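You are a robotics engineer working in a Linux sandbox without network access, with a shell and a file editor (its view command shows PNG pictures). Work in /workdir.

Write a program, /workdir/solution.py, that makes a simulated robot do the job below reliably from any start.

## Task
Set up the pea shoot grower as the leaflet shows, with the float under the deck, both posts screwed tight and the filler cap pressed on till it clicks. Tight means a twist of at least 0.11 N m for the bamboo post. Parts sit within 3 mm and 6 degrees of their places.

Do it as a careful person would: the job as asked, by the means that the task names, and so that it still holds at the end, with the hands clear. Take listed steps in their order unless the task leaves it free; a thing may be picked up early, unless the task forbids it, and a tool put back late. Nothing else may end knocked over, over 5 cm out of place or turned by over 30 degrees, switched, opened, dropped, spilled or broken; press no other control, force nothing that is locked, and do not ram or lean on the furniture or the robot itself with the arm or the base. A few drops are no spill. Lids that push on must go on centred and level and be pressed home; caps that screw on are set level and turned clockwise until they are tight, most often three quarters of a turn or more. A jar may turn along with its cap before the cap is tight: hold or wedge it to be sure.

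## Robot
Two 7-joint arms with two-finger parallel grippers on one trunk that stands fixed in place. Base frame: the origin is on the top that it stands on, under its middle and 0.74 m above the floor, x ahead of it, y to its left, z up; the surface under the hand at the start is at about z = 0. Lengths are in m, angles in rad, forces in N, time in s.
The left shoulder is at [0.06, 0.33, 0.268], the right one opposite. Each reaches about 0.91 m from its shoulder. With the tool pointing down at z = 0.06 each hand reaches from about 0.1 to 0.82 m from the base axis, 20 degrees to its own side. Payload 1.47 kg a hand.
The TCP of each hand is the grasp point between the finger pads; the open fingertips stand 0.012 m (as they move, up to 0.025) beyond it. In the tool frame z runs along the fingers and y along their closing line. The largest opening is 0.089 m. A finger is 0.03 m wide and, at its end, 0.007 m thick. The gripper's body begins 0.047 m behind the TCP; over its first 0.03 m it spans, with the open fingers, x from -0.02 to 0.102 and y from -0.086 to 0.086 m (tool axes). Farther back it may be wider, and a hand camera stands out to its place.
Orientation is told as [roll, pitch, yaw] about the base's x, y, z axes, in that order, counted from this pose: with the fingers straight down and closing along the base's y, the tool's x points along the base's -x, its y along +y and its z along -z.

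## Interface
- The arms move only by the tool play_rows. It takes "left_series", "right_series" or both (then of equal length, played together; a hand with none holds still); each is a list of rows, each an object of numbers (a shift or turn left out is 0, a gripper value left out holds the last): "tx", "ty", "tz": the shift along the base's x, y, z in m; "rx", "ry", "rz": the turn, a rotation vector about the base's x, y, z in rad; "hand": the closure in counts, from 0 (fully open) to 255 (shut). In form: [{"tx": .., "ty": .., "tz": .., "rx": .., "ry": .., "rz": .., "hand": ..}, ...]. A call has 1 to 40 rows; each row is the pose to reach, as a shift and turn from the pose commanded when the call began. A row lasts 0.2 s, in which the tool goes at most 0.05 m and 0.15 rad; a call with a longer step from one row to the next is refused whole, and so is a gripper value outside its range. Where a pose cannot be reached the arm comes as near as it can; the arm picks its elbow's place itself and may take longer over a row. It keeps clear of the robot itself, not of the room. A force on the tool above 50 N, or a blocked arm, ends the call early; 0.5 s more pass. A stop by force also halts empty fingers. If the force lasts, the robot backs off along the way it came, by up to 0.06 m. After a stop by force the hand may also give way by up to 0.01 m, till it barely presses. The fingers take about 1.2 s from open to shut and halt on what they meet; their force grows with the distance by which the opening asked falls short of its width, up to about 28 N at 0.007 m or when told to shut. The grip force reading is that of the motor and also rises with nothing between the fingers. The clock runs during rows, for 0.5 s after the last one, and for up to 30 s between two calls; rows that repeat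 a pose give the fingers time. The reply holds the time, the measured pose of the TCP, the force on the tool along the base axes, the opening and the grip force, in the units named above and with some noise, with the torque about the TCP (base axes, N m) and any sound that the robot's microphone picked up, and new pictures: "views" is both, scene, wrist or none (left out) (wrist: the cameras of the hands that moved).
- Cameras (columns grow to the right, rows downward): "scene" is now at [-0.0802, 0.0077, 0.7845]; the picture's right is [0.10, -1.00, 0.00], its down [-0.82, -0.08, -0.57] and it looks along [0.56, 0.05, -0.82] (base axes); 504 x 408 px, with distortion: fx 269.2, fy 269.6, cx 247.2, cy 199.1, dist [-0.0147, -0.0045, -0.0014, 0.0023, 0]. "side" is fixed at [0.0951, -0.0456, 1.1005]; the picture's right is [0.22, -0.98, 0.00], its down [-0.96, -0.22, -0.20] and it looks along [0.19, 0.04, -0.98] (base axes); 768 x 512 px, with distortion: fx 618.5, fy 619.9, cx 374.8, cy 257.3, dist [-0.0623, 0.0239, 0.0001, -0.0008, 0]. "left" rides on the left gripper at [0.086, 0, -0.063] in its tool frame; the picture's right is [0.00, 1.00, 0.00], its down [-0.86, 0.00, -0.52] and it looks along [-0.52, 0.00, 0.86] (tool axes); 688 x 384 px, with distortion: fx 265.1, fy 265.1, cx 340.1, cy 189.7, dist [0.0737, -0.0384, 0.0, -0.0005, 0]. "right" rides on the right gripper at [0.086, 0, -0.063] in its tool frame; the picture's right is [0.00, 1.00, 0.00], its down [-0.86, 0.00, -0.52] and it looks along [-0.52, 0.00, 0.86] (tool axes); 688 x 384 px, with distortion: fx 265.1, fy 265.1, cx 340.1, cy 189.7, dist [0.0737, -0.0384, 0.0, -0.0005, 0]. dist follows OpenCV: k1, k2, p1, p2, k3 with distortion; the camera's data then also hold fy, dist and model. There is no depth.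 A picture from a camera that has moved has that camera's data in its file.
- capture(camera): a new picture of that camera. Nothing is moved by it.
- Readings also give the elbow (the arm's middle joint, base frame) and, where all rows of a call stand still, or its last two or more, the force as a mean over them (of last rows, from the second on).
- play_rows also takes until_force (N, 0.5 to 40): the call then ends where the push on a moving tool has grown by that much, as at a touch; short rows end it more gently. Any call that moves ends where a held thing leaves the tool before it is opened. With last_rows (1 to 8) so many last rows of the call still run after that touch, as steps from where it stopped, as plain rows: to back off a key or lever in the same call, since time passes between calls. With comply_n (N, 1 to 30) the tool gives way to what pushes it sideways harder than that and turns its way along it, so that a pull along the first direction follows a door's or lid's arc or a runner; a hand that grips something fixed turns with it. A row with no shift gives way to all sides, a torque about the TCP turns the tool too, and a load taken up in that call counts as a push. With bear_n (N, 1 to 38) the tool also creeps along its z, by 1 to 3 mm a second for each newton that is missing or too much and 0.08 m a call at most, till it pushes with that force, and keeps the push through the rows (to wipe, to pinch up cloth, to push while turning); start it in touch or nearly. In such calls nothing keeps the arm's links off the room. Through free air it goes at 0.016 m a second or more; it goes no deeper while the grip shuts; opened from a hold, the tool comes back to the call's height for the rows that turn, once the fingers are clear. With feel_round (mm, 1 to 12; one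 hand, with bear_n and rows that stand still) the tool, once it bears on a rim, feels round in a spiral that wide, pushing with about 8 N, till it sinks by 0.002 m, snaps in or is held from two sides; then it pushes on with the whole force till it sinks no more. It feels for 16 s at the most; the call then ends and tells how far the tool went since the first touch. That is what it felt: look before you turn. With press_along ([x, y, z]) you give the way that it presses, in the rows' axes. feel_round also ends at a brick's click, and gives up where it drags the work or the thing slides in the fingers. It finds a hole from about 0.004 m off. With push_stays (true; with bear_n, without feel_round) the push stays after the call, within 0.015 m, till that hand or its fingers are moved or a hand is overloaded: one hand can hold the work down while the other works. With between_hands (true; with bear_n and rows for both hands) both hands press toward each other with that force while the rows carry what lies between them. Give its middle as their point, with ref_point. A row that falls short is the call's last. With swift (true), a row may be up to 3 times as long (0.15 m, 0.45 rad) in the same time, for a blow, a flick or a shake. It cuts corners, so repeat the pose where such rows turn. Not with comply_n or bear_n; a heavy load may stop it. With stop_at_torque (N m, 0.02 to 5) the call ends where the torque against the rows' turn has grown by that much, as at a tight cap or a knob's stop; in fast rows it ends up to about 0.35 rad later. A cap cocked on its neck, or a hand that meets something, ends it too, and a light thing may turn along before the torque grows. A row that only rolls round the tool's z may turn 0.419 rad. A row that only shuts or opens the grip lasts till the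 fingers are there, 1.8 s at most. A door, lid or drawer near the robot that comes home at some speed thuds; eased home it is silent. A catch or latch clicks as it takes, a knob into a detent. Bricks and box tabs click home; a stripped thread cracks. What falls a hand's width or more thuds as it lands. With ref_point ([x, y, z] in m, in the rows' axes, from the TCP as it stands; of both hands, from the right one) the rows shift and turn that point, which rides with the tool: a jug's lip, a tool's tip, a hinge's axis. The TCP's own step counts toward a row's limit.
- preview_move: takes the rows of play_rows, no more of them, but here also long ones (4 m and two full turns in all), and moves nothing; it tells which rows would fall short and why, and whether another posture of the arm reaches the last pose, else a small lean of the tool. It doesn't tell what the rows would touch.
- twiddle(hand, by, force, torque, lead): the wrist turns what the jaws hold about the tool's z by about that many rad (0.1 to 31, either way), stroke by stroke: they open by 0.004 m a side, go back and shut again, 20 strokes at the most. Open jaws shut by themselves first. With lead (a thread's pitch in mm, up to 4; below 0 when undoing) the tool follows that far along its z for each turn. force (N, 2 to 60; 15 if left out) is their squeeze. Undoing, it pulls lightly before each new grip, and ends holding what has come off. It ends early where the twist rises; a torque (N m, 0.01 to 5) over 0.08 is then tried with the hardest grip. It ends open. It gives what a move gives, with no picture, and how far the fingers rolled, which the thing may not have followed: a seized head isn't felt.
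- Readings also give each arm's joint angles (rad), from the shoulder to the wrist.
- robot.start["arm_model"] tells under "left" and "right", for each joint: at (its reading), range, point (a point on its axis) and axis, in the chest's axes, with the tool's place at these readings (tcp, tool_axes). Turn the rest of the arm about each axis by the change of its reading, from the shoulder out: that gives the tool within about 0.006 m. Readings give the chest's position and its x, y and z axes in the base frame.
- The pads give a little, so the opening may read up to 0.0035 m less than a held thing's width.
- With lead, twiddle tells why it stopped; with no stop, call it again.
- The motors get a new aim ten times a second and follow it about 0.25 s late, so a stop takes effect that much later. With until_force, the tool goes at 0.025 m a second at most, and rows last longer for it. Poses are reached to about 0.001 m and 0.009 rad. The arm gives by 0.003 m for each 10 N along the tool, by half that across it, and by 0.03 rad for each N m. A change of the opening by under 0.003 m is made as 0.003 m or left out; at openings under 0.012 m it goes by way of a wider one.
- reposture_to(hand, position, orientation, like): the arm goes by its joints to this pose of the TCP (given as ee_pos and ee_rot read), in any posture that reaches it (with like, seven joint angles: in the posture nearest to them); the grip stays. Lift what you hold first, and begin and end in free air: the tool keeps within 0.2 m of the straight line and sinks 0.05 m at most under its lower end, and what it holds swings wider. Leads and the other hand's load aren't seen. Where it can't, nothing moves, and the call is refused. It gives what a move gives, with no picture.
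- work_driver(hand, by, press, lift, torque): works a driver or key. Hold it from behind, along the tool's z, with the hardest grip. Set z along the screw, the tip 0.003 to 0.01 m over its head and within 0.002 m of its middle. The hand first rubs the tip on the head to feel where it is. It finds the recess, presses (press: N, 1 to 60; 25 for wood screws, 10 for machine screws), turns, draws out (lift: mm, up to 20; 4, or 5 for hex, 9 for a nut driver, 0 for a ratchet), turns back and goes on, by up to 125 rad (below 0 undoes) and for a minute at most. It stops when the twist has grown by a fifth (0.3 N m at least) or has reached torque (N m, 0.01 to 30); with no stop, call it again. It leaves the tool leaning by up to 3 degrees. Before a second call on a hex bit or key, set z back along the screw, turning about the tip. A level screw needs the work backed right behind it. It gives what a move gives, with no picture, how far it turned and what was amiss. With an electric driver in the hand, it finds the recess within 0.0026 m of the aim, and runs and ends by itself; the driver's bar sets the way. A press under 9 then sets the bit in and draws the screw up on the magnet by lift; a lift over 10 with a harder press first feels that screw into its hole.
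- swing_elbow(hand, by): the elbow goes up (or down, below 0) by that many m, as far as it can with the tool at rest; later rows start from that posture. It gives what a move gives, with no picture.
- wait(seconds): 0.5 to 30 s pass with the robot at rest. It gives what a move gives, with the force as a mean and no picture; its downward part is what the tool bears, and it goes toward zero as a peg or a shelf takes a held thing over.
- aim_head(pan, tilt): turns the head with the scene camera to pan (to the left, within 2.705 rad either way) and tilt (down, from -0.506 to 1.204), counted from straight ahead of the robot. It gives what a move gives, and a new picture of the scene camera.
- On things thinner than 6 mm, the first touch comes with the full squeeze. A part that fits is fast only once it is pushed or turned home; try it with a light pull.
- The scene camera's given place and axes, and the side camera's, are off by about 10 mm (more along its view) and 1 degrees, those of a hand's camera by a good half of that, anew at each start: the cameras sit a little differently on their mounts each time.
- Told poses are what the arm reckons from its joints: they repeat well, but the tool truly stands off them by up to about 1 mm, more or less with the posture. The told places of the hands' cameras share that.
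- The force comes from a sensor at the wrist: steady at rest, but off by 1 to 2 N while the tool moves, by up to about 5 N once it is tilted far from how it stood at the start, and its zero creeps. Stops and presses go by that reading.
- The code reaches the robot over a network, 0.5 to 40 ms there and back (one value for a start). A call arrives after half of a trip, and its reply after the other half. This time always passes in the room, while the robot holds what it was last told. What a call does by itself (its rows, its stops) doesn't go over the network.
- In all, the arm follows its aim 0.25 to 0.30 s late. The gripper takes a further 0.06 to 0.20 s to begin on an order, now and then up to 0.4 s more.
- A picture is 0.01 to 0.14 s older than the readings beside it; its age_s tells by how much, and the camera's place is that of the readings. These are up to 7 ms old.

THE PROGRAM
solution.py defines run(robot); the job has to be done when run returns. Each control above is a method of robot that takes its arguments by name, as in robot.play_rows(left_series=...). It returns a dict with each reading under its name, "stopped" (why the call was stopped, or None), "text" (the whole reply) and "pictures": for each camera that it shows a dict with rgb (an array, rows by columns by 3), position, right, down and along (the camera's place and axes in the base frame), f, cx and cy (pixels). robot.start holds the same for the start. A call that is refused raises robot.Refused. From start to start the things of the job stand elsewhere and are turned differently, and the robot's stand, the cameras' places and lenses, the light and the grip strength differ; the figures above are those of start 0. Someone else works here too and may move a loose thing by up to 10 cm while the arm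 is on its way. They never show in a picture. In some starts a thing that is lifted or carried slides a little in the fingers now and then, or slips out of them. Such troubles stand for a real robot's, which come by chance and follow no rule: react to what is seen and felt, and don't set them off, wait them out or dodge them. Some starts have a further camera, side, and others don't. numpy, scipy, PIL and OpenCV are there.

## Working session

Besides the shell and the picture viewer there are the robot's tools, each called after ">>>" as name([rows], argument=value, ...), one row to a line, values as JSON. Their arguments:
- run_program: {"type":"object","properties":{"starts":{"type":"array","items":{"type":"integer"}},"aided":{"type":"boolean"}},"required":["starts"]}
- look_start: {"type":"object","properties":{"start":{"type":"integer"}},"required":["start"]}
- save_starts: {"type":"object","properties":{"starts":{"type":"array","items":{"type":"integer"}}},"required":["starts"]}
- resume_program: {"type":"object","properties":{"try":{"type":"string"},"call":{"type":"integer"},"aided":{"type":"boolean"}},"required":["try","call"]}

Start 0 reads:
t: 0.0
left_ee_pos: [0.4319, 0.1645, 0.2747]
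left_ee_rot: [0.0, 0.002, 0.0]
left_contact_force: [0.0, 0.0, 0.0]
left_torque: [0.0, 0.0, 0.0]
left_width: 0.0888
left_gripper_force: 0.1
left_joint angles: [0.688, -0.241, -0.243, 2.15, -0.059, 1.229, -2.67]
left_elbow: [0.0519, 0.3532, 0.5649]
right_ee_pos: [0.4343, -0.1593, 0.2798]
right_ee_rot: [0.0, 0.0, 0.002]
right_contact_force: [0.0, 0.0, 0.0]
right_torque: [0.0, 0.0, 0.0]
right_width: 0.0888
right_gripper_force: 0.1
right_joint angles: [1.449, -0.38, -0.885, 2.117, -0.304, 1.285, -2.454]
right_elbow: [0.0909, -0.412, 0.5519]
chest position: [-0.0, -0.0001, 0.2681]
chest axes: [[1.0, 0.0004, 0.0], [-0.0004, 1.0, 0.0], [0.0, 0.0, 1.0]]
head pan, tilt: [0.096, 0.969]
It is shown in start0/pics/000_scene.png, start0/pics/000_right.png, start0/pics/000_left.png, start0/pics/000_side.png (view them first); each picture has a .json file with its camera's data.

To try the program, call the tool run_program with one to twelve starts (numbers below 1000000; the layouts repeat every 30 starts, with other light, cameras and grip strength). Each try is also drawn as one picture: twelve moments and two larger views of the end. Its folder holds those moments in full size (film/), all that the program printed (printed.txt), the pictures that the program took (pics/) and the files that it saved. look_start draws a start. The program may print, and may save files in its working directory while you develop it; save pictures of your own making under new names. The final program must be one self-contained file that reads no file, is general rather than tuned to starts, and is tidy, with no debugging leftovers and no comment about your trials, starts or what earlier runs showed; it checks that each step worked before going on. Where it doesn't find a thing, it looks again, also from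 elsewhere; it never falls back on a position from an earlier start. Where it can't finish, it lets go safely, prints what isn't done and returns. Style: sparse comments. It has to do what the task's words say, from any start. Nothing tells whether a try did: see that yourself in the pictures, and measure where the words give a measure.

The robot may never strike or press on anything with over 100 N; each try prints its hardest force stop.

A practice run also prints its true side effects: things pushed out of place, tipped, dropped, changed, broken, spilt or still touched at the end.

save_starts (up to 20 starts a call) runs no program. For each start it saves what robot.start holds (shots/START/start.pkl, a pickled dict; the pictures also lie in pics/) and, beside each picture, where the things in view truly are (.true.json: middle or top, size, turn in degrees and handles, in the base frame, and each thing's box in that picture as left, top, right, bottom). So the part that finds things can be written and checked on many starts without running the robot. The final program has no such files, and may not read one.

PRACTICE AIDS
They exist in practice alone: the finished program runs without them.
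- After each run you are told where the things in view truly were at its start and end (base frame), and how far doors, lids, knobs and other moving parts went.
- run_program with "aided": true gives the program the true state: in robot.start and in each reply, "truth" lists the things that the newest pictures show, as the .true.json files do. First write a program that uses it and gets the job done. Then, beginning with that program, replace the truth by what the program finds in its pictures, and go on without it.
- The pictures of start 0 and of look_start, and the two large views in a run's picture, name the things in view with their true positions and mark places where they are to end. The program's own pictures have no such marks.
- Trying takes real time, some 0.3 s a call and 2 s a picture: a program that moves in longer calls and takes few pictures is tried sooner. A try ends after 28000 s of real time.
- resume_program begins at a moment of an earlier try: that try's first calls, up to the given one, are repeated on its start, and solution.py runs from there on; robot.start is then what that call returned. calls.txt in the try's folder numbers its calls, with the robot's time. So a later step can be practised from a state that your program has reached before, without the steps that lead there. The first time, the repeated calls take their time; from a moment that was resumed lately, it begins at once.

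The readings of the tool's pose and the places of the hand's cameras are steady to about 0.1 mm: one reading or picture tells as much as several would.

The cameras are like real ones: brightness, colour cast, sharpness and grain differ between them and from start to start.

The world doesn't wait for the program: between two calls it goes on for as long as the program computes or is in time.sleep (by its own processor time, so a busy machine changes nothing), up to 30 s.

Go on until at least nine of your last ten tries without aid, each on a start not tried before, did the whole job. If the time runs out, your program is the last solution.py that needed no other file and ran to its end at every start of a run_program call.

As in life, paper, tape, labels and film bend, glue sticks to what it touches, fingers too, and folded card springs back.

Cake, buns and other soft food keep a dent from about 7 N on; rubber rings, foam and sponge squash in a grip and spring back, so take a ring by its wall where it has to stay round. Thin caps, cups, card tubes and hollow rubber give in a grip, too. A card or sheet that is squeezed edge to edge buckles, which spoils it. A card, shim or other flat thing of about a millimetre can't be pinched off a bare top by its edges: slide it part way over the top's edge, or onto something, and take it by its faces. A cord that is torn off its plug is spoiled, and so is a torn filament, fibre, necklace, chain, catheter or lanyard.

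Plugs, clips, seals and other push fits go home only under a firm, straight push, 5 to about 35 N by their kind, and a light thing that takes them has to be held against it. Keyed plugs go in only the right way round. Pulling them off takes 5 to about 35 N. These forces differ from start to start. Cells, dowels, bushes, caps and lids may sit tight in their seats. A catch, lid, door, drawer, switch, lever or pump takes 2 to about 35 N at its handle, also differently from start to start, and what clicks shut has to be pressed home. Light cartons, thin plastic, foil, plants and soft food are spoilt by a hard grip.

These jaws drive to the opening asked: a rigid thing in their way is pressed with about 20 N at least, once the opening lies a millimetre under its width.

```bash
cd /workdir; ls -laR . | head -60; cat start0/pics/*.json | head -150
```

```text
.:
total 16
drwxr-xr-x  4 agent agent 4096 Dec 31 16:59 .
drwxr-xr-x 22 root  root  4096 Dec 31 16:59 ..
drwxr-xr-x  2 agent agent 4096 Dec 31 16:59 pics
drwxr-xr-x  3 agent agent 4096 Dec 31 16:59 start0

./pics:
total 8
drwxr-xr-x 2 agent agent 4096 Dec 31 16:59 .
drwxr-xr-x 4 agent agent 4096 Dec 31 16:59 ..

./start0:
total 12
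drwxr-xr-x 3 agent agent 4096 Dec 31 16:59 .
drwxr-xr-x 4 agent agent 4096 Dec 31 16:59 ..
drwxr-xr-x 2 agent agent 4096 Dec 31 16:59 pics

./start0/pics:
total 1572
drwxr-xr-x 2 agent agent   4096 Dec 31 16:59 .
drwxr-xr-x 3 agent agent   4096 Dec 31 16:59 ..
-rw-r--r-- 1 agent agent    273 Jan  1  1970 000_left.json
-rw-r--r-- 1 agent agent 375083 Jan  1  1970 000_left.png
-rw-r--r-- 1 agent agent    272 Jan  1  1970 000_right.json
-rw-r--r-- 1 agent agent 369352 Jan  1  1970 000_right.png
-rw-r--r-- 1 agent agent    278 Jan  1  1970 000_scene.json
-rw-r--r-- 1 agent agent 288208 Jan  1  1970 000_scene.png
-rw-r--r-- 1 agent agent    277 Jan  1  1970 000_side.json
-rw-r--r-- 1 agent agent 541715 Jan  1  1970 000_side.png
{"position": [0.3468, 0.1653, 0.3378], "right": [-0.0002, 1.0, -0.0012], "down": [0.8568, 0.0007, 0.5156], "along": [0.5156, -0.0009, -0.8568], "f": 265.1, "cx": 340.1, "cy": 189.7, "fy": 265.1, "dist": [0.0737, -0.0384, 0.0, -0.0005, 0], "model": "radial", "age_s": 0.031}{"position": [0.3488, -0.1593, 0.3431], "right": [-0.0015, 1.0, -0.0007], "down": [0.8556, 0.0015, 0.5177], "along": [0.5177, 0.0002, -0.8556], "f": 265.1, "cx": 340.1, "cy": 189.7, "fy": 265.1, "dist": [0.0737, -0.0384, 0.0, -0.0005, 0], "model": "radial", "age_s": 0.02}{"position": [-0.0802, 0.0077, 0.7845], "right": [0.096, -0.9954, 0.0], "down": [-0.8204, -0.0791, -0.5663], "along": [0.5637, 0.0544, -0.8242], "f": 269.2, "cx": 247.2, "cy": 199.1, "fy": 269.6, "dist": [-0.0147, -0.0045, -0.0014, 0.0023, 0], "model": "radial", "age_s": 0.021}{"position": [0.0951, -0.0456, 1.1005], "right": [0.2213, -0.9752, 0.0], "down": [-0.9561, -0.217, -0.1968], "along": [0.1919, 0.0436, -0.9804], "f": 618.5, "cx": 374.8, "cy": 257.3, "fy": 619.9, "dist": [-0.0623, 0.0239, 0.0001, -0.0008, 0], "model":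 "radial", "age_s": 0.022}
```

View /workdir/start0/pics/000_scene.png

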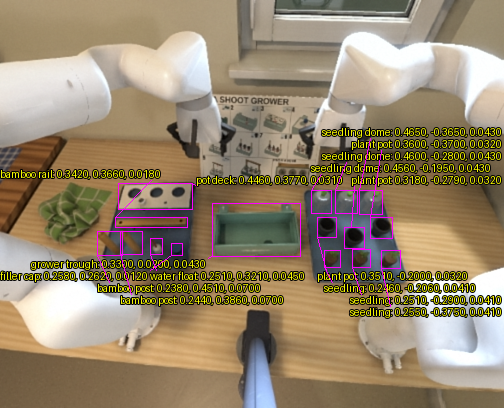

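View /workdir/start0/pics/000_side.png

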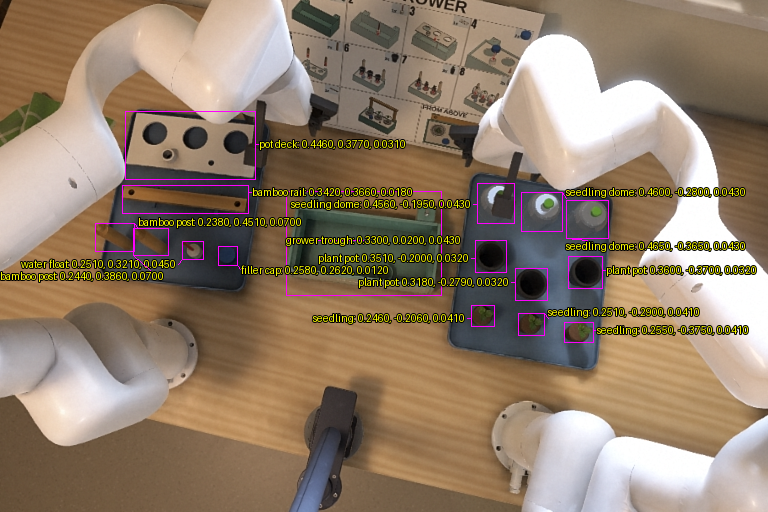

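View /workdir/start0/pics/000_left.png

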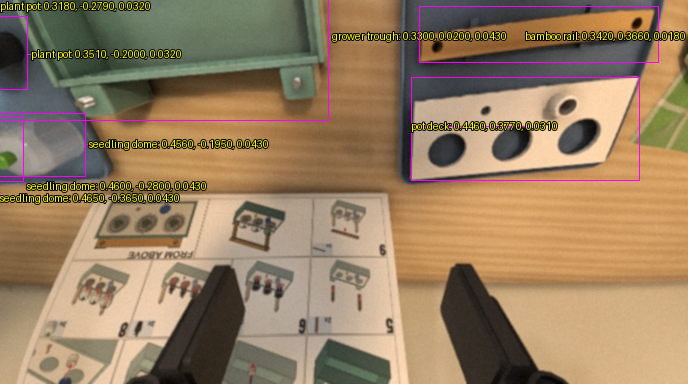

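View /workdir/start0/pics/000_right.png

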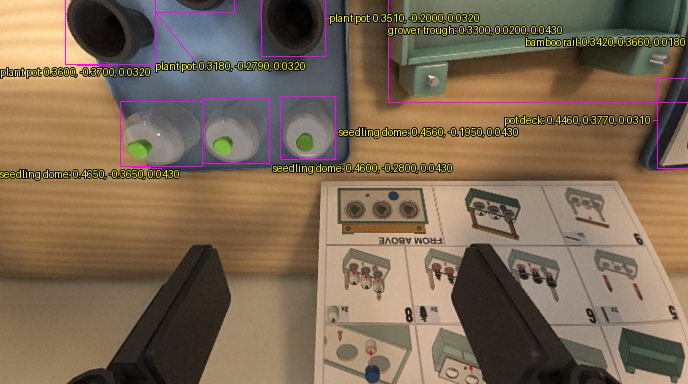

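>>> save_starts(starts=[0,1,2,3,4,5,6,7,8,9,10,11,12,13,14,15,16,17,18,19])

```text
shots/0: start.pkl, pics/000_scene.true.json, pics/000_right.true.json, pics/000_left.true.json, pics/000_side.true.json
shots/1: start.pkl, pics/000_scene.true.json, pics/000_right.true.json, pics/000_left.true.json, pics/000_side.true.json
shots/2: start.pkl, pics/000_scene.true.json, pics/000_right.true.json, pics/000_left.true.json, pics/000_side.true.json
shots/3: start.pkl, pics/000_scene.true.json, pics/000_right.true.json, pics/000_left.true.json, pics/000_side.true.json
shots/4: start.pkl, pics/000_scene.true.json, pics/000_right.true.json, pics/000_left.true.json, pics/000_side.true.json
shots/5: start.pkl, pics/000_scene.true.json, pics/000_right.true.json, pics/000_left.true.json, pics/000_side.true.json
shots/6: start.pkl, pics/000_scene.true.json, pics/000_right.true.json, pics/000_left.true.json, pics/000_side.true.json
shots/7: start.pkl, pics/000_scene.true.json, pics/000_right.true.json, pics/000_left.true.json, pics/000_side.true.json
shots/8: start.pkl, pics/000_scene.true.json, pics/000_right.true.json, pics/000_left.true.json, pics/000_side.true.json
shots/9: start.pkl, pics/000_scene.true.json, pics/000_right.true.json, pics/000_left.true.json, pics/000_side.true.json
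shots/10: start.pkl, pics/000_scene.true.json, pics/000_right.true.json, pics/000_left.true.json, pics/000_side.true.json
shots/11: start.pkl, pics/000_scene.true.json, pics/000_right.true.json, pics/000_left.true.json, pics/000_side.true.json
shots/12: start.pkl, pics/000_scene.true.json, pics/000_right.true.json, pics/000_left.true.json, pics/000_side.true.json
shots/13: start.pkl, pics/000_scene.true.json, pics/000_right.true.json, pics/000_left.true.json, pics/000_side.true.json
shots/14: start.pkl, pics/000_scene.true.json, pics/000_right.true.json, pics/000_left.true.json, pics/000_side.true.json
shots/15: start.pkl, pics/000_scene.true.json, pics/000_right.true.json, pics/000_left.true.json, pics/000_side.true.json
shots/16: start.pkl, pics/000_scene.true.json, pics/000_right.true.json, pics/000_left.true.json, pics/000_side.true.json
shots/17: start.pkl, pics/000_scene.true.json, pics/000_right.true.json, pics/000_left.true.json, pics/000_side.true.json
shots/18: start.pkl, pics/000_scene.true.json, pics/000_right.true.json, pics/000_left.true.json, pics/000_side.true.json
shots/19: start.pkl, pics/000_scene.true.json, pics/000_right.true.json, pics/000_left.true.json, pics/000_side.true.json
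```

```bash
cd /workdir; nproc; free -g; python3 -c "
import sys, numpy, scipy, cv2, PIL; print(sys.version, numpy.__version__, scipy.__version__, cv2.__version__, PIL.__version__)"; pip list 2>/dev/null
```

```text
2
               total        used        free      shared  buff/cache   available
Mem:               3           0           3           0           0           3
Swap:              0           0           0
3.13.15 (main, Aug  5 2026, 12:25:43) [GCC 15.3.0] 2.3.5 1.16.1 4.12.0 12.3.0
```

>>> save_starts(starts=[20,21,22,23,24,25,26,27,28,29])

```text
shots/20: start.pkl, pics/000_scene.true.json, pics/000_right.true.json, pics/000_left.true.json, pics/000_side.true.json
shots/21: start.pkl, pics/000_scene.true.json, pics/000_right.true.json, pics/000_left.true.json, pics/000_side.true.json
shots/22: start.pkl, pics/000_scene.true.json, pics/000_right.true.json, pics/000_left.true.json, pics/000_side.true.json
shots/23: start.pkl, pics/000_scene.true.json, pics/000_right.true.json, pics/000_left.true.json, pics/000_side.true.json
shots/24: start.pkl, pics/000_scene.true.json, pics/000_right.true.json, pics/000_left.true.json, pics/000_side.true.json
shots/25: start.pkl, pics/000_scene.true.json, pics/000_right.true.json, pics/000_left.true.json, pics/000_side.true.json
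shots/26: start.pkl, pics/000_scene.true.json, pics/000_right.true.json, pics/000_left.true.json, pics/000_side.true.json
shots/27: start.pkl, pics/000_scene.true.json, pics/000_right.true.json, pics/000_left.true.json, pics/000_side.true.json
shots/28: start.pkl, pics/000_scene.true.json, pics/000_right.true.json, pics/000_left.true.json, pics/000_side.true.json
shots/29: start.pkl, pics/000_scene.true.json, pics/000_right.true.json, pics/000_left.true.json, pics/000_side.true.json
```

```bash
cd /workdir; ls shots/0 shots/0/pics; cat shots/0/pics/000_side.true.json; echo; python3 -c "
import pickle
s=pickle.load(open('shots/0/start.pkl','rb'))
for k,v in s.items():
    if k=='pictures':
        for c,p in v.items(): print(c,{a:(b if a!='rgb' else b.shape) for a,b in p.items()})
    else: print(k,':',v)
"
```

```text
shots/0:
pics
start.pkl

shots/0/pics:
000_left.json
000_left.png
000_left.true.json
000_right.json
000_right.png
000_right.true.json
000_scene.json
000_scene.png
000_scene.true.json
000_side.json
000_side.png
000_side.true.json
{"time_s": 0.0, "things": [{"name": "grower trough", "centre": [0.33, 0.02, 0.043], "size": [0.256, 0.146, 0.086], "yaw": -85.0, "tilt": 0, "foot_top_z": [0.0, 0.086], "box": [286, 191, 441, 295]}, {"name": "water float", "centre": [0.251, 0.321, 0.045], "size": [0.024, 0.024, 0.082], "yaw": -84.0, "tilt": 0, "foot_top_z": [0.004, 0.086], "box": [182, 241, 203, 259]}, {"name": "pot deck", "centre": [0.446, 0.377, 0.031], "size": [0.242, 0.102, 0.022], "yaw": -84.0, "tilt": 0, "foot_top_z": [0.02, 0.042], "box": [125, 111, 255, 179]}, {"name": "plant pot", "centre": [0.351, -0.2, 0.032], "size": [0.054, 0.054, 0.056], "yaw": -87.0, "tilt": 0, "foot_top_z": [0.004, 0.06], "box": [475, 240, 506, 272]}, {"name": "seedling", "centre":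 [0.246, -0.206, 0.041], "size": [0.036, 0.036, 0.075], "yaw": -87.0, "tilt": 0, "foot_top_z": [0.004, 0.079], "box": [471, 305, 494, 326]}, {"name": "seedling dome", "centre": [0.456, -0.195, 0.043], "size": [0.061, 0.061, 0.078], "yaw": -87.0, "tilt": 0, "foot_top_z": [0.004, 0.082], "box": [477, 183, 514, 223]}, {"name": "plant pot", "centre": [0.318, -0.279, 0.032], "size": [0.054, 0.054, 0.056], "yaw": -31.0, "tilt": 0, "foot_top_z": [0.004, 0.06], "box": [515, 268, 547, 300]}, {"name": "seedling", "centre": [0.251, -0.29, 0.041], "size": [0.036, 0.036, 0.075], "yaw": -87.0, "tilt": 0, "foot_top_z": [0.004, 0.079], "box": [518, 313, 544, 335]}, {"name": "seedling dome", "centre": [0.46, -0.28, 0.043], "size": [0.061, 0.061, 0.078], "yaw": -87.0, "tilt": 0, "foot_top_z": [0.004, 0.082], "box": [521, 192, 562, 231]}, {"name": "plant pot", "centre": [0.36, -0.37, 0.032], "size": [0.054, 0.054, 0.056], "yaw": -87.0, "tilt": 0, "foot_top_z": [0.004, 0.06], "box": [568, 256, 602, 288]}, {"name": "seedling", "centre": [0.255, -0.375, 0.041], "size": [0.036, 0.036, 0.075], "yaw": -87.0, "tilt": 0, "foot_top_z": [0.004, 0.079], "box": [564, 322, 593, 342]}, {"name": "seedling dome", "centre": [0.465, -0.365, 0.043], "size": [0.061, 0.061, 0.078], "yaw": -87.0, "tilt": 0, "foot_top_z": [0.004, 0.082], "box": [566, 200, 608, 238]}, {"name": "bamboo rail", "centre": [0.342, 0.366, 0.018], "size": [0.232, 0.024, 0.012], "yaw": -84.0, "tilt": 0, "foot_top_z": [0.012, 0.024], "box": [122, 185, 248, 213]}, {"name": "filler cap", "centre": [0.258, 0.262, 0.012], "size": [0.031, 0.031, 0.015], "yaw": -84.0, "tilt": 0, "foot_top_z": [0.004, 0.019], "box": [218, 246, 237, 265]}, {"name": "bamboo post", "centre": [0.238, 0.451, 0.07], "size": [0.022, 0.022, 0.132], "yaw": -84.0, "tilt":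 0, "foot_top_z": [0.004, 0.136], "box": [95, 223, 134, 251]}, {"name": "bamboo post", "centre": [0.244, 0.386, 0.07], "size": [0.022, 0.022, 0.132], "yaw": -84.0, "tilt": 0, "foot_top_z": [0.004, 0.136], "box": [133, 228, 168, 255]}]}
stopped : None
text : t: 0.0
left_ee_pos: [0.4319, 0.1645, 0.2747]
left_ee_rot: [0.0, 0.002, 0.0]
left_contact_force: [0.0, 0.0, 0.0]
left_torque: [0.0, 0.0, 0.0]
left_width: 0.0888
left_gripper_force: 0.1
left_joint angles: [0.688, -0.241, -0.243, 2.15, -0.059, 1.229, -2.67]
left_elbow: [0.0519, 0.3532, 0.5649]
right_ee_pos: [0.4343, -0.1593, 0.2798]
right_ee_rot: [0.0, 0.0, 0.002]
right_contact_force: [0.0, 0.0, 0.0]
right_torque: [0.0, 0.0, 0.0]
right_width: 0.0888
right_gripper_force: 0.1
right_joint angles: [1.449, -0.38, -0.885, 2.117, -0.304, 1.285, -2.454]
right_elbow: [0.0909, -0.412, 0.5519]
chest position: [-0.0, -0.0001, 0.2681]
chest axes: [[1.0, 0.0004, 0.0], [-0.0004, 1.0, 0.0], [0.0, 0.0, 1.0]]
head pan, tilt: [0.096, 0.969]
t : 0.0
left_ee_pos : [0.4319, 0.1645, 0.2747]
left_ee_rot : [0.0, 0.002, 0.0]
left_contact_force : [0.0, 0.0, 0.0]
left_torque : [0.0, 0.0, 0.0]
left_width : 0.0888
left_gripper_force : 0.1
left_joint angles : [0.688, -0.241, -0.243, 2.15, -0.059, 1.229, -2.67]
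left_elbow : [0.0519, 0.3532, 0.5649]
right_ee_pos : [0.4343, -0.1593, 0.2798]
right_ee_rot : [0.0, 0.0, 0.002]
right_contact_force : [0.0, 0.0, 0.0]
right_torque : [0.0, 0.0, 0.0]
right_width : 0.0888
right_gripper_force : 0.1
right_joint angles : [1.449, -0.38, -0.885, 2.117, -0.304, 1.285, -2.454]
right_elbow : [0.0909, -0.412, 0.5519]
chest position : [-0.0, -0.0001, 0.2681]
chest axes : [[1.0, 0.0004, 0.0], [-0.0004, 1.0, 0.0], [0.0, 0.0, 1.0]]
head pan, tilt : [0.096, 0.969]
scene {'position': array([-0.0802,  0.0077,  0.7845]), 'right': array([ 0.096 , -0.9954,  0.    ]), 'down': array([-0.8204, -0.0791, -0.5663]), 'along': array([ 0.5637,  0.0544, -0.8242]), 'f': 269.2, 'cx': 247.2, 'cy': 199.1, 'fy': 269.6, 'dist': array([-0.0147, -0.0045, -0.0014,  0.0023,  0.    ]), 'model': 'radial', 'age_s': 0.021, 'rgb': (408, 504, 3)}
right {'position': array([ 0.3488, -0.1593,  0.3431]), 'right': array([-1.5e-03,  1.0e+00, -7.0e-04]), 'down': array([0.8556, 0.0015, 0.5177]), 'along': array([ 5.177e-01,  2.000e-04, -8.556e-01]), 'f': 265.1, 'cx': 340.1, 'cy': 189.7, 'fy': 265.1, 'dist': array([ 0.0737, -0.0384,  0.    , -0.0005,  0.    ]), 'model': 'radial', 'age_s': 0.02, 'rgb': (384, 688, 3)}
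left {'position': array([0.3468, 0.1653, 0.3378]), 'right': array([-2.0e-04,  1.0e+00, -1.2e-03]), 'down': array([8.568e-01, 7.000e-04, 5.156e-01]), 'along': array([ 0.5156, -0.0009, -0.8568]), 'f': 265.1, 'cx': 340.1, 'cy': 189.7, 'fy': 265.1, 'dist': array([ 0.0737, -0.0384,  0.    , -0.0005,  0.    ]), 'model': 'radial', 'age_s': 0.031, 'rgb': (384, 688, 3)}
side {'position': array([ 0.0951, -0.0456,  1.1005]), 'right': array([ 0.2213, -0.9752,  0.    ]), 'down': array([-0.9561, -0.217 , -0.1968]), 'along': array([ 0.1919,  0.0436, -0.9804]), 'f': 618.5, 'cx': 374.8, 'cy': 257.3, 'fy': 619.9, 'dist': array([-0.0623,  0.0239,  0.0001, -0.0008,  0.    ]), 'model': 'radial', 'age_s': 0.022, 'rgb': (512, 768, 3)}
arm_model : {'left': {'at': [0.68731, -0.24103, -0.2433, 2.15059, -0.05986, 1.22784, -2.6707], 'range': [[-3.05433, 3.05433], [-2.02458, 2.05949], [-3.05433, 3.05433], [-0.05236, 3.15905], [-3.05433, 3.05433], [-1.65806, 3.10669], [-3.05433, 3.05433]], 'point': [[0.06, 0.33, 0.0], [0.06, 0.33, 0.0], [0.0059, 0.3744, 0.2846], [0.0522, 0.3528, 0.2967], [0.3648, 0.1987, 0.2537], [0.3648, 0.1987, 0.2537], [0.4323, 0.1642, 0.1565]], 'axis': [[0.0, 0.0, -1.0], [0.6344, 0.773, 0.0], [0.1846, -0.1515, -0.9711], [0.435, 0.8986, -0.0575], [-0.8384, 0.4274, 0.3382], [0.4538, 0.8911, -0.0012], [0.0024, 0.0001, 1.0]], 'slides': [False, False, False, False, False, False, False], 'tcp': [0.4319, 0.1642, 0.0067], 'tool_axes': [[-1.0, 0.0002, 0.0024], [0.0002, 1.0, -0.0001], [-0.0024, -0.0001, -1.0]]}, 'right': {'at': [1.44932, -0.37996, -0.88541, 2.11796, -0.30369, 1.28386, -2.45393], 'range': [[-3.05433, 3.05433], [-2.02458, 2.05949], [-3.05433, 3.05433], [-0.05236, 3.15905], [-3.05433, 3.05433], [-1.65806, 3.10669], [-3.05433, 3.05433]], 'point': [[0.06, -0.33, 0.0], [0.06, -0.33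, 0.0], [0.0468, -0.4379, 0.2721], [0.0909, -0.4121, 0.2845], [0.3754, -0.2079, 0.2586], [0.3754, -0.2079, 0.2586], [0.4341, -0.1596, 0.1616]], 'axis': [[0.0, 0.0, 1.0], [-0.9926, 0.1212, 0.0], [-0.0449, -0.3681, 0.9287], [-0.5412, 0.7903, 0.2871], [0.7405, 0.6098, -0.2827], [-0.6356, 0.772, 0.0003], [0.0001, 0.0004, -1.0]], 'slides': [False, False, False, False, False, False, False], 'tcp': [0.4341, -0.1595, 0.0118], 'tool_axes': [[-1.0, -0.0012, -0.0001], [-0.0012, 1.0, 0.0004], [0.0001, 0.0004, -1.0]]}}
```

```bash
cd /workdir; python3 -c "
import json,pickle,glob
for s in range(30):
    th={}
    import os
    cams=[os.path.basename(f)[4:-10] for f in glob.glob(f'shots/{s}/pics/*.true.json')]
    st=pickle.load(open(f'shots/{s}/start.pkl','rb'))
    print('==',s,cams,st['left_ee_pos'],st['right_ee_pos'],st['chest position'], st['head pan, tilt'])
    best=max((json.load(open(f))['things'] for f in glob.glob(f'shots/{s}/pics/*.true.json')),key=len)
    for t in best:
        if s<6 or t['name'] in ('grower trough','pot deck'): print('  ',t['name'],t['centre'],t['size'],t['yaw'],t['foot_top_z'])
"
```

```text
== 0 ['side', 'scene', 'right', 'left'] [0.4319, 0.1645, 0.2747] [0.4343, -0.1593, 0.2798] [-0.0, -0.0001, 0.2681] [0.096, 0.969]
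   grower trough [0.33, 0.02, 0.043] [0.256, 0.146, 0.086] -85.0 [0.0, 0.086]
   water float [0.251, 0.321, 0.045] [0.024, 0.024, 0.082] -84.0 [0.004, 0.086]
   pot deck [0.446, 0.377, 0.031] [0.242, 0.102, 0.022] -84.0 [0.02, 0.042]
   plant pot [0.351, -0.2, 0.032] [0.054, 0.054, 0.056] -87.0 [0.004, 0.06]
   seedling [0.246, -0.206, 0.041] [0.036, 0.036, 0.075] -87.0 [0.004, 0.079]
   seedling dome [0.456, -0.195, 0.043] [0.061, 0.061, 0.078] -87.0 [0.004, 0.082]
   plant pot [0.318, -0.279, 0.032] [0.054, 0.054, 0.056] -31.0 [0.004, 0.06]
   seedling [0.251, -0.29, 0.041] [0.036, 0.036, 0.075] -87.0 [0.004, 0.079]
   seedling dome [0.46, -0.28, 0.043] [0.061, 0.061, 0.078] -87.0 [0.004, 0.082]
   plant pot [0.36, -0.37, 0.032] [0.054, 0.054, 0.056] -87.0 [0.004, 0.06]
   seedling [0.255, -0.375, 0.041] [0.036, 0.036, 0.075] -87.0 [0.004, 0.079]
   seedling dome [0.465, -0.365, 0.043] [0.061, 0.061, 0.078] -87.0 [0.004, 0.082]
   bamboo rail [0.342, 0.366, 0.018] [0.232, 0.024, 0.012] -84.0 [0.012, 0.024]
   filler cap [0.258, 0.262, 0.012] [0.031, 0.031, 0.015] -84.0 [0.004, 0.019]
   bamboo post [0.238, 0.451, 0.07] [0.022, 0.022, 0.132] -84.0 [0.004, 0.136]
   bamboo post [0.244, 0.386, 0.07] [0.022, 0.022, 0.132] -84.0 [0.004, 0.136]
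== 1 ['side', 'scene', 'right', 'left'] [0.3479, 0.1797, 0.3677] [0.3754, -0.1116, 0.3674] [-0.0001, -0.0002, 0.2681] [0.113, 1.058]
   grower trough [0.338, 0.048, 0.043] [0.256, 0.146, 0.086] 25.0 [0.0, 0.086]
   water float [0.248, 0.328, 0.045] [0.024, 0.024, 0.082] -93.0 [0.004, 0.086]
   pot deck [0.45, 0.351, 0.031] [0.242, 0.102, 0.022] -94.0 [0.02, 0.042]
   plant pot [0.351, -0.172, 0.032] [0.054, 0.054, 0.056] -88.0 [0.004, 0.06]
   seedling [0.246, -0.176, 0.041] [0.036, 0.036, 0.075] -88.0 [0.004, 0.079]
   seedling dome [0.456, -0.168, 0.043] [0.061, 0.061, 0.078] -88.0 [0.004, 0.082]
   plant pot [0.342, -0.269, 0.032] [0.054, 0.054, 0.056] -84.0 [0.004, 0.06]
   seedling [0.249, -0.26, 0.041] [0.036, 0.036, 0.075] -88.0 [0.004, 0.079]
   seedling dome [0.459, -0.252, 0.043] [0.061, 0.061, 0.078] -88.0 [0.004, 0.082]
   plant pot [0.357, -0.341, 0.032] [0.054, 0.054, 0.056] -88.0 [0.004, 0.06]
   seedling [0.252, -0.345, 0.041] [0.036, 0.036, 0.075] -88.0 [0.004, 0.079]
   seedling dome [0.462, -0.337, 0.043] [0.061, 0.061, 0.078] -88.0 [0.004, 0.082]
   bamboo rail [0.345, 0.357, 0.018] [0.232, 0.024, 0.012] -93.0 [0.012, 0.024]
   filler cap [0.245, 0.268, 0.012] [0.031, 0.031, 0.015] -93.0 [0.004, 0.019]
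   bamboo post [0.256, 0.458, 0.07] [0.022, 0.022, 0.132] -93.0 [0.004, 0.136]
   bamboo post [0.252, 0.393, 0.07] [0.022, 0.022, 0.132] -93.0 [0.004, 0.136]
== 2 ['side', 'scene', 'right', 'left'] [0.3809, 0.0907, 0.3181] [0.4002, -0.233, 0.2966] [-0.0, -0.0, 0.2681] [0.096, 1.045]
   grower trough [0.323, -0.002, 0.043] [0.256, 0.146, 0.086] -162.0 [0.0, 0.086]
   water float [0.25, 0.257, 0.045] [0.024, 0.024, 0.082] -81.0 [0.004, 0.086]
   pot deck [0.442, 0.322, 0.031] [0.242, 0.102, 0.022] -81.0 [0.02, 0.042]
   plant pot [0.346, -0.192, 0.032] [0.054, 0.054, 0.056] -86.0 [0.004, 0.06]
   seedling [0.242, -0.2, 0.041] [0.036, 0.036, 0.075] -86.0 [0.004, 0.079]
   seedling dome [0.451, -0.184, 0.043] [0.061, 0.061, 0.078] -86.0 [0.004, 0.082]
   plant pot [0.368, -0.284, 0.032] [0.054, 0.054, 0.056] -84.0 [0.004, 0.06]
   seedling [0.248, -0.285, 0.041] [0.036, 0.036, 0.075] -86.0 [0.004, 0.079]
   seedling dome [0.457, -0.269, 0.043] [0.061, 0.061, 0.078] -86.0 [0.004, 0.082]
   plant pot [0.359, -0.362, 0.032] [0.054, 0.054, 0.056] -86.0 [0.004, 0.06]
   seedling [0.254, -0.37, 0.041] [0.036, 0.036, 0.075] -86.0 [0.004, 0.079]
   seedling dome [0.464, -0.354, 0.043] [0.061, 0.061, 0.078] -86.0 [0.004, 0.082]
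   bamboo rail [0.338, 0.306, 0.018] [0.232, 0.024, 0.012] -81.0 [0.012, 0.024]
   filler cap [0.259, 0.197, 0.012] [0.031, 0.031, 0.015] -81.0 [0.004, 0.019]
   bamboo post [0.23, 0.385, 0.07] [0.022, 0.022, 0.132] -81.0 [0.004, 0.136]
   bamboo post [0.24, 0.321, 0.07] [0.022, 0.022, 0.132] -81.0 [0.004, 0.136]
== 3 ['side', 'scene', 'right', 'left'] [0.4332, 0.1622, 0.263] [0.4182, -0.198, 0.2907] [-0.0001, 0.0001, 0.2679] [0.031, 1.063]
   grower trough [0.331, 0.015, 0.043] [0.256, 0.146, 0.086] -10.0 [0.0, 0.086]
   water float [0.233, 0.286, 0.045] [0.024, 0.024, 0.082] -93.0 [0.004, 0.086]
   pot deck [0.435, 0.31, 0.031] [0.242, 0.102, 0.022] -93.0 [0.02, 0.042]
   plant pot [0.352, -0.216, 0.032] [0.054, 0.054, 0.056] -98.0 [0.004, 0.06]
   seedling [0.248, -0.202, 0.041] [0.036, 0.036, 0.075] -98.0 [0.004, 0.079]
   seedling dome [0.456, -0.229, 0.043] [0.061, 0.061, 0.078] -98.0 [0.004, 0.082]
   plant pot [0.341, -0.3, 0.032] [0.054, 0.054, 0.056] -98.0 [0.004, 0.06]
   seedling [0.237, -0.286, 0.041] [0.036, 0.036, 0.075] -98.0 [0.004, 0.079]
   seedling dome [0.445, -0.314, 0.043] [0.061, 0.061, 0.078] -98.0 [0.004, 0.082]
   plant pot [0.33, -0.384, 0.032] [0.054, 0.054, 0.056] -98.0 [0.004, 0.06]
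   seedling [0.225, -0.37, 0.041] [0.036, 0.036, 0.075] -98.0 [0.004, 0.079]
   seedling dome [0.434, -0.398, 0.043] [0.061, 0.061, 0.078] -98.0 [0.004, 0.082]
   bamboo rail [0.33, 0.316, 0.018] [0.232, 0.024, 0.012] -93.0 [0.012, 0.024]
   filler cap [0.229, 0.226, 0.012] [0.031, 0.031, 0.015] -93.0 [0.004, 0.019]
   bamboo post [0.24, 0.416, 0.07] [0.022, 0.022, 0.132] -93.0 [0.004, 0.136]
   bamboo post [0.237, 0.351, 0.07] [0.022, 0.022, 0.132] -93.0 [0.004, 0.136]
== 4 ['side', 'scene', 'right', 'left'] [0.4239, 0.1856, 0.3086] [0.4048, -0.2234, 0.2885] [-0.0, -0.0, 0.2679] [0.082, 1.037]
   grower trough [0.346, 0.034, 0.043] [0.256, 0.146, 0.086] -94.0 [0.0, 0.086]
   water float [0.251, 0.307, 0.045] [0.024, 0.024, 0.082] -87.0 [0.004, 0.086]
   pot deck [0.449, 0.353, 0.031] [0.242, 0.102, 0.022] -87.0 [0.02, 0.042]
   plant pot [0.345, -0.196, 0.032] [0.054, 0.054, 0.056] -92.0 [0.004, 0.06]
   seedling [0.24, -0.192, 0.041] [0.036, 0.036, 0.075] -92.0 [0.004, 0.079]
   seedling dome [0.45, -0.2, 0.043] [0.061, 0.061, 0.078] -92.0 [0.004, 0.082]
   plant pot [0.347, -0.289, 0.032] [0.054, 0.054, 0.056] 125.0 [0.004, 0.06]
   seedling [0.237, -0.277, 0.041] [0.036, 0.036, 0.075] -92.0 [0.004, 0.079]
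   seedling dome [0.447, -0.285, 0.043] [0.061, 0.061, 0.078] -92.0 [0.004, 0.082]
   plant pot [0.338, -0.366, 0.032] [0.054, 0.054, 0.056] -92.0 [0.004, 0.06]
   seedling [0.233, -0.362, 0.041] [0.036, 0.036, 0.075] -92.0 [0.004, 0.079]
   seedling dome [0.443, -0.37, 0.043] [0.061, 0.061, 0.078] -92.0 [0.004, 0.082]
   bamboo rail [0.344, 0.347, 0.018] [0.232, 0.024, 0.012] -87.0 [0.012, 0.024]
   filler cap [0.254, 0.247, 0.012] [0.031, 0.031, 0.015] -87.0 [0.004, 0.019]
   bamboo post [0.244, 0.437, 0.07] [0.022, 0.022, 0.132] -87.0 [0.004, 0.136]
   bamboo post [0.247, 0.372, 0.07] [0.022, 0.022, 0.132] -87.0 [0.004, 0.136]
== 5 ['side', 'scene', 'right', 'left'] [0.3675, 0.1344, 0.3384] [0.3963, -0.2391, 0.2875] [-0.0001, -0.0, 0.2679] [0.04, 1.047]
   grower trough [0.359, 0.023, 0.043] [0.256, 0.146, 0.086] -47.0 [0.0, 0.086]
   water float [0.252, 0.309, 0.045] [0.024, 0.024, 0.082] -90.0 [0.004, 0.086]
   pot deck [0.452, 0.345, 0.031] [0.242, 0.102, 0.022] -90.0 [0.02, 0.042]
   plant pot [0.349, -0.21, 0.032] [0.054, 0.054, 0.056] -98.0 [0.004, 0.06]
   seedling [0.245, -0.196, 0.041] [0.036, 0.036, 0.075] -98.0 [0.004, 0.079]
   seedling dome [0.453, -0.224, 0.043] [0.061, 0.061, 0.078] -98.0 [0.004, 0.082]
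   plant pot [0.321, -0.289, 0.032] [0.054, 0.054, 0.056] -109.0 [0.004, 0.06]
   seedling [0.234, -0.28, 0.041] [0.036, 0.036, 0.075] -98.0 [0.004, 0.079]
   seedling dome [0.442, -0.308, 0.043] [0.061, 0.061, 0.078] -98.0 [0.004, 0.082]
   plant pot [0.326, -0.378, 0.032] [0.054, 0.054, 0.056] -98.0 [0.004, 0.06]
   seedling [0.222, -0.364, 0.041] [0.036, 0.036, 0.075] -98.0 [0.004, 0.079]
   seedling dome [0.43, -0.393, 0.043] [0.061, 0.061, 0.078] -98.0 [0.004, 0.082]
   bamboo rail [0.347, 0.344, 0.018] [0.232, 0.024, 0.012] -90.0 [0.012, 0.024]
   filler cap [0.252, 0.249, 0.012] [0.031, 0.031, 0.015] -90.0 [0.004, 0.019]
   bamboo post [0.252, 0.439, 0.07] [0.022, 0.022, 0.132] -90.0 [0.004, 0.136]
   bamboo post [0.252, 0.374, 0.07] [0.022, 0.022, 0.132] -90.0 [0.004, 0.136]
== 6 ['side', 'scene', 'right', 'left'] [0.4234, 0.1866, 0.3045] [0.4161, -0.2033, 0.3137] [-0.0, -0.0, 0.268] [0.089, 1.065]
   grower trough [0.321, 0.018, 0.043] [0.256, 0.146, 0.086] -21.0 [0.0, 0.086]
   pot deck [0.435, 0.345, 0.031] [0.242, 0.102, 0.022] -98.0 [0.02, 0.042]
== 7 ['side', 'scene', 'right', 'left'] [0.4617, 0.0303, 0.2682] [0.2353, -0.6899, 0.2976] [0.0, 0.0001, 0.268] [-0.056, 1.075]
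   grower trough [0.307, -0.093, 0.043] [0.256, 0.146, 0.086] -22.0 [0.0, 0.086]
   pot deck [0.398, 0.256, 0.031] [0.242, 0.102, 0.022] -93.0 [0.02, 0.042]
== 8 ['side', 'scene', 'right', 'left'] [0.4078, 0.2198, 0.3274] [0.384, -0.0781, 0.3696] [0.0, 0.0001, 0.2679] [0.169, 1.089]
   grower trough [0.289, 0.079, 0.043] [0.256, 0.146, 0.086] 147.0 [0.0, 0.086]
   pot deck [0.398, 0.381, 0.031] [0.242, 0.102, 0.022] -90.0 [0.02, 0.042]
== 9 ['side', 'scene', 'right', 'left'] [0.4132, 0.2087, 0.3067] [0.3643, -0.1429, 0.3258] [0.0, 0.0, 0.2679] [0.091, 1.037]
   grower trough [0.294, 0.031, 0.043] [0.256, 0.146, 0.086] 99.0 [0.0, 0.086]
   pot deck [0.443, 0.36, 0.031] [0.242, 0.102, 0.022] -84.0 [0.02, 0.042]
== 10 ['side', 'scene', 'right', 'left'] [0.3666, 0.1385, 0.3488] [0.4095, -0.2151, 0.3042] [0.0001, 0.0, 0.2681] [-0.01, 1.049]
   grower trough [0.322, 0.014, 0.043] [0.256, 0.146, 0.086] 17.0 [0.0, 0.086]
   pot deck [0.453, 0.285, 0.031] [0.242, 0.102, 0.022] -91.0 [0.02, 0.042]
== 11 ['side', 'scene', 'right', 'left'] [0.3724, 0.1216, 0.364] [0.4263, -0.1797, 0.271] [0.0, 0.0, 0.2679] [0.031, 1.042]
   grower trough [0.358, 0.016, 0.043] [0.256, 0.146, 0.086] -83.0 [0.0, 0.086]
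   pot deck [0.444, 0.31, 0.031] [0.242, 0.102, 0.022] -96.0 [0.02, 0.042]
== 12 ['side', 'scene', 'right', 'left'] [0.4411, 0.1407, 0.2846] [0.4027, -0.2288, 0.3179] [-0.0, -0.0, 0.2681] [0.038, 1.052]
   grower trough [0.342, -0.016, 0.043] [0.256, 0.146, 0.086] 15.0 [0.0, 0.086]
   pot deck [0.435, 0.368, 0.031] [0.242, 0.102, 0.022] -84.0 [0.02, 0.042]
== 13 ['side', 'scene', 'right', 'left'] [0.3698, 0.1291, 0.355] [0.4125, -0.2094, 0.2818] [0.0, -0.0001, 0.268] [0.059, 1.031]
   grower trough [0.381, 0.014, 0.043] [0.256, 0.146, 0.086] -18.0 [0.0, 0.086]
   pot deck [0.458, 0.341, 0.031] [0.242, 0.102, 0.022] -91.0 [0.02, 0.042]
== 14 ['side', 'scene', 'right', 'left'] [0.3172, 0.0418, 0.3711] [0.3475, -0.3055, 0.3462] [0.0001, 0.0, 0.268] [-0.003, 1.063]
   grower trough [0.34, -0.023, 0.043] [0.256, 0.146, 0.086] 123.0 [0.0, 0.086]
   pot deck [0.399, 0.287, 0.031] [0.242, 0.102, 0.022] -91.0 [0.02, 0.042]
== 15 ['side', 'scene', 'right', 'left'] [0.4185, 0.1981, 0.2979] [0.4067, -0.2221, 0.3026] [-0.0, -0.0001, 0.2681] [0.023, 1.056]
   grower trough [0.338, 0.013, 0.043] [0.256, 0.146, 0.086] -146.0 [0.0, 0.086]
   pot deck [0.444, 0.317, 0.031] [0.242, 0.102, 0.022] -96.0 [0.02, 0.042]
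== 16 ['side', 'scene', 'right', 'left'] [0.3828, 0.0843, 0.2889] [0.3453, -0.1854, 0.3386] [-0.0002, -0.0, 0.268] [0.007, 1.044]
   grower trough [0.339, -0.007, 0.043] [0.256, 0.146, 0.086] -175.0 [0.0, 0.086]
   pot deck [0.428, 0.268, 0.031] [0.242, 0.102, 0.022] -93.0 [0.02, 0.042]
== 17 ['side', 'scene', 'right', 'left'] [0.3692, 0.1307, 0.3467] [0.3954, -0.2403, 0.2958] [0.0001, -0.0001, 0.2682] [0.093, 1.047]
   grower trough [0.332, -0.022, 0.043] [0.256, 0.146, 0.086] -171.0 [0.0, 0.086]
   pot deck [0.444, 0.346, 0.031] [0.242, 0.102, 0.022] -95.0 [0.02, 0.042]
== 18 ['side', 'scene', 'right', 'left'] [0.4205, 0.1943, 0.3127] [0.4352, -0.1586, 0.2941] [0.0, -0.0001, 0.268] [0.079, 1.044]
   grower trough [0.372, 0.067, 0.043] [0.256, 0.146, 0.086] -162.0 [0.0, 0.086]
   pot deck [0.463, 0.33, 0.031] [0.242, 0.102, 0.022] -90.0 [0.02, 0.042]
== 19 ['side', 'scene', 'right', 'left'] [0.2428, 0.6865, 0.2972] [0.3904, -0.0333, 0.2981] [-0.0, -0.0, 0.2678] [0.29, 1.096]
   grower trough [0.307, 0.172, 0.043] [0.256, 0.146, 0.086] -3.0 [0.0, 0.086]
   pot deck [0.4, 0.436, 0.031] [0.242, 0.102, 0.022] -93.0 [0.02, 0.042]
== 20 ['side', 'scene', 'right', 'left'] [0.4236, 0.1858, 0.3108] [0.3675, -0.1344, 0.3171] [0.0001, 0.0001, 0.2682] [0.073, 1.037]
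   grower trough [0.334, 0.028, 0.043] [0.256, 0.146, 0.086] -112.0 [0.0, 0.086]
   pot deck [0.458, 0.331, 0.031] [0.242, 0.102, 0.022] -91.0 [0.02, 0.042]
== 21 ['side', 'scene', 'right', 'left'] [0.3632, 0.1465, 0.3427] [0.4109, -0.2118, 0.2731] [0.0001, 0.0001, 0.2679] [0.054, 1.042]
   grower trough [0.348, 0.034, 0.043] [0.256, 0.146, 0.086] -163.0 [0.0, 0.086]
   pot deck [0.444, 0.328, 0.031] [0.242, 0.102, 0.022] -94.0 [0.02, 0.042]
== 22 ['side', 'scene', 'right', 'left'] [0.4622, 0.0028, 0.3337] [0.3642, -0.2863, 0.3116] [-0.0001, -0.0001, 0.2678] [-0.068, 1.038]
   grower trough [0.364, -0.064, 0.043] [0.256, 0.146, 0.086] -166.0 [0.0, 0.086]
   pot deck [0.45, 0.218, 0.031] [0.242, 0.102, 0.022] -93.0 [0.02, 0.042]
== 23 ['side', 'scene', 'right', 'left'] [0.3661, 0.1398, 0.3638] [0.4207, -0.1926, 0.2809] [0.0002, 0.0001, 0.2679] [0.054, 1.051]
   grower trough [0.341, 0.008, 0.043] [0.256, 0.146, 0.086] -158.0 [0.0, 0.086]
   pot deck [0.451, 0.331, 0.031] [0.242, 0.102, 0.022] -95.0 [0.02, 0.042]
== 24 ['side', 'scene', 'right', 'left'] [0.3654, 0.141, 0.3163] [0.3509, -0.1737, 0.3562] [0.0001, -0.0, 0.2681] [0.047, 1.098]
   grower trough [0.277, 0.05, 0.043] [0.256, 0.146, 0.086] 172.0 [0.0, 0.086]
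   pot deck [0.394, 0.32, 0.031] [0.242, 0.102, 0.022] -90.0 [0.02, 0.042]
== 25 ['side', 'scene', 'right', 'left'] [0.3771, 0.1054, 0.3613] [0.4285, -0.1736, 0.3073] [-0.0, -0.0, 0.268] [0.12, 1.063]
   grower trough [0.333, 0.031, 0.043] [0.256, 0.146, 0.086] -89.0 [0.0, 0.086]
   pot deck [0.442, 0.351, 0.031] [0.242, 0.102, 0.022] -93.0 [0.02, 0.042]
== 26 ['side', 'scene', 'right', 'left'] [0.4621, -0.0235, 0.332] [0.4124, -0.4017, 0.3403] [0.0001, 0.0, 0.268] [-0.103, 1.049]
   grower trough [0.321, -0.104, 0.043] [0.256, 0.146, 0.086] 2.0 [0.0, 0.086]
   pot deck [0.435, 0.24, 0.031] [0.242, 0.102, 0.022] -89.0 [0.02, 0.042]
== 27 ['side', 'scene', 'right', 'left'] [0.3982, 0.236, 0.2756] [0.3858, -0.0647, 0.3304] [-0.0, -0.0001, 0.2679] [0.176, 1.066]
   grower trough [0.325, 0.116, 0.043] [0.256, 0.146, 0.086] 13.0 [0.0, 0.086]
   pot deck [0.436, 0.406, 0.031] [0.242, 0.102, 0.022] -91.0 [0.02, 0.042]
== 28 ['side', 'scene', 'right', 'left'] [0.3556, 0.1646, 0.3461] [0.369, -0.1309, 0.3334] [0.0, 0.0, 0.2681] [0.084, 1.044]
   grower trough [0.345, 0.015, 0.043] [0.256, 0.146, 0.086] 147.0 [0.0, 0.086]
   pot deck [0.451, 0.365, 0.031] [0.242, 0.102, 0.022] -86.0 [0.02, 0.042]
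== 29 ['side', 'scene', 'right', 'left'] [0.4107, 0.2133, 0.2874] [0.402, -0.2287, 0.3051] [0.0001, 0.0001, 0.268] [0.014, 1.009]
   grower trough [0.347, 0.049, 0.043] [0.256, 0.146, 0.086] -150.0 [0.0, 0.086]
   pot deck [0.437, 0.35, 0.031] [0.242, 0.102, 0.022] -88.0 [0.02, 0.042]
```

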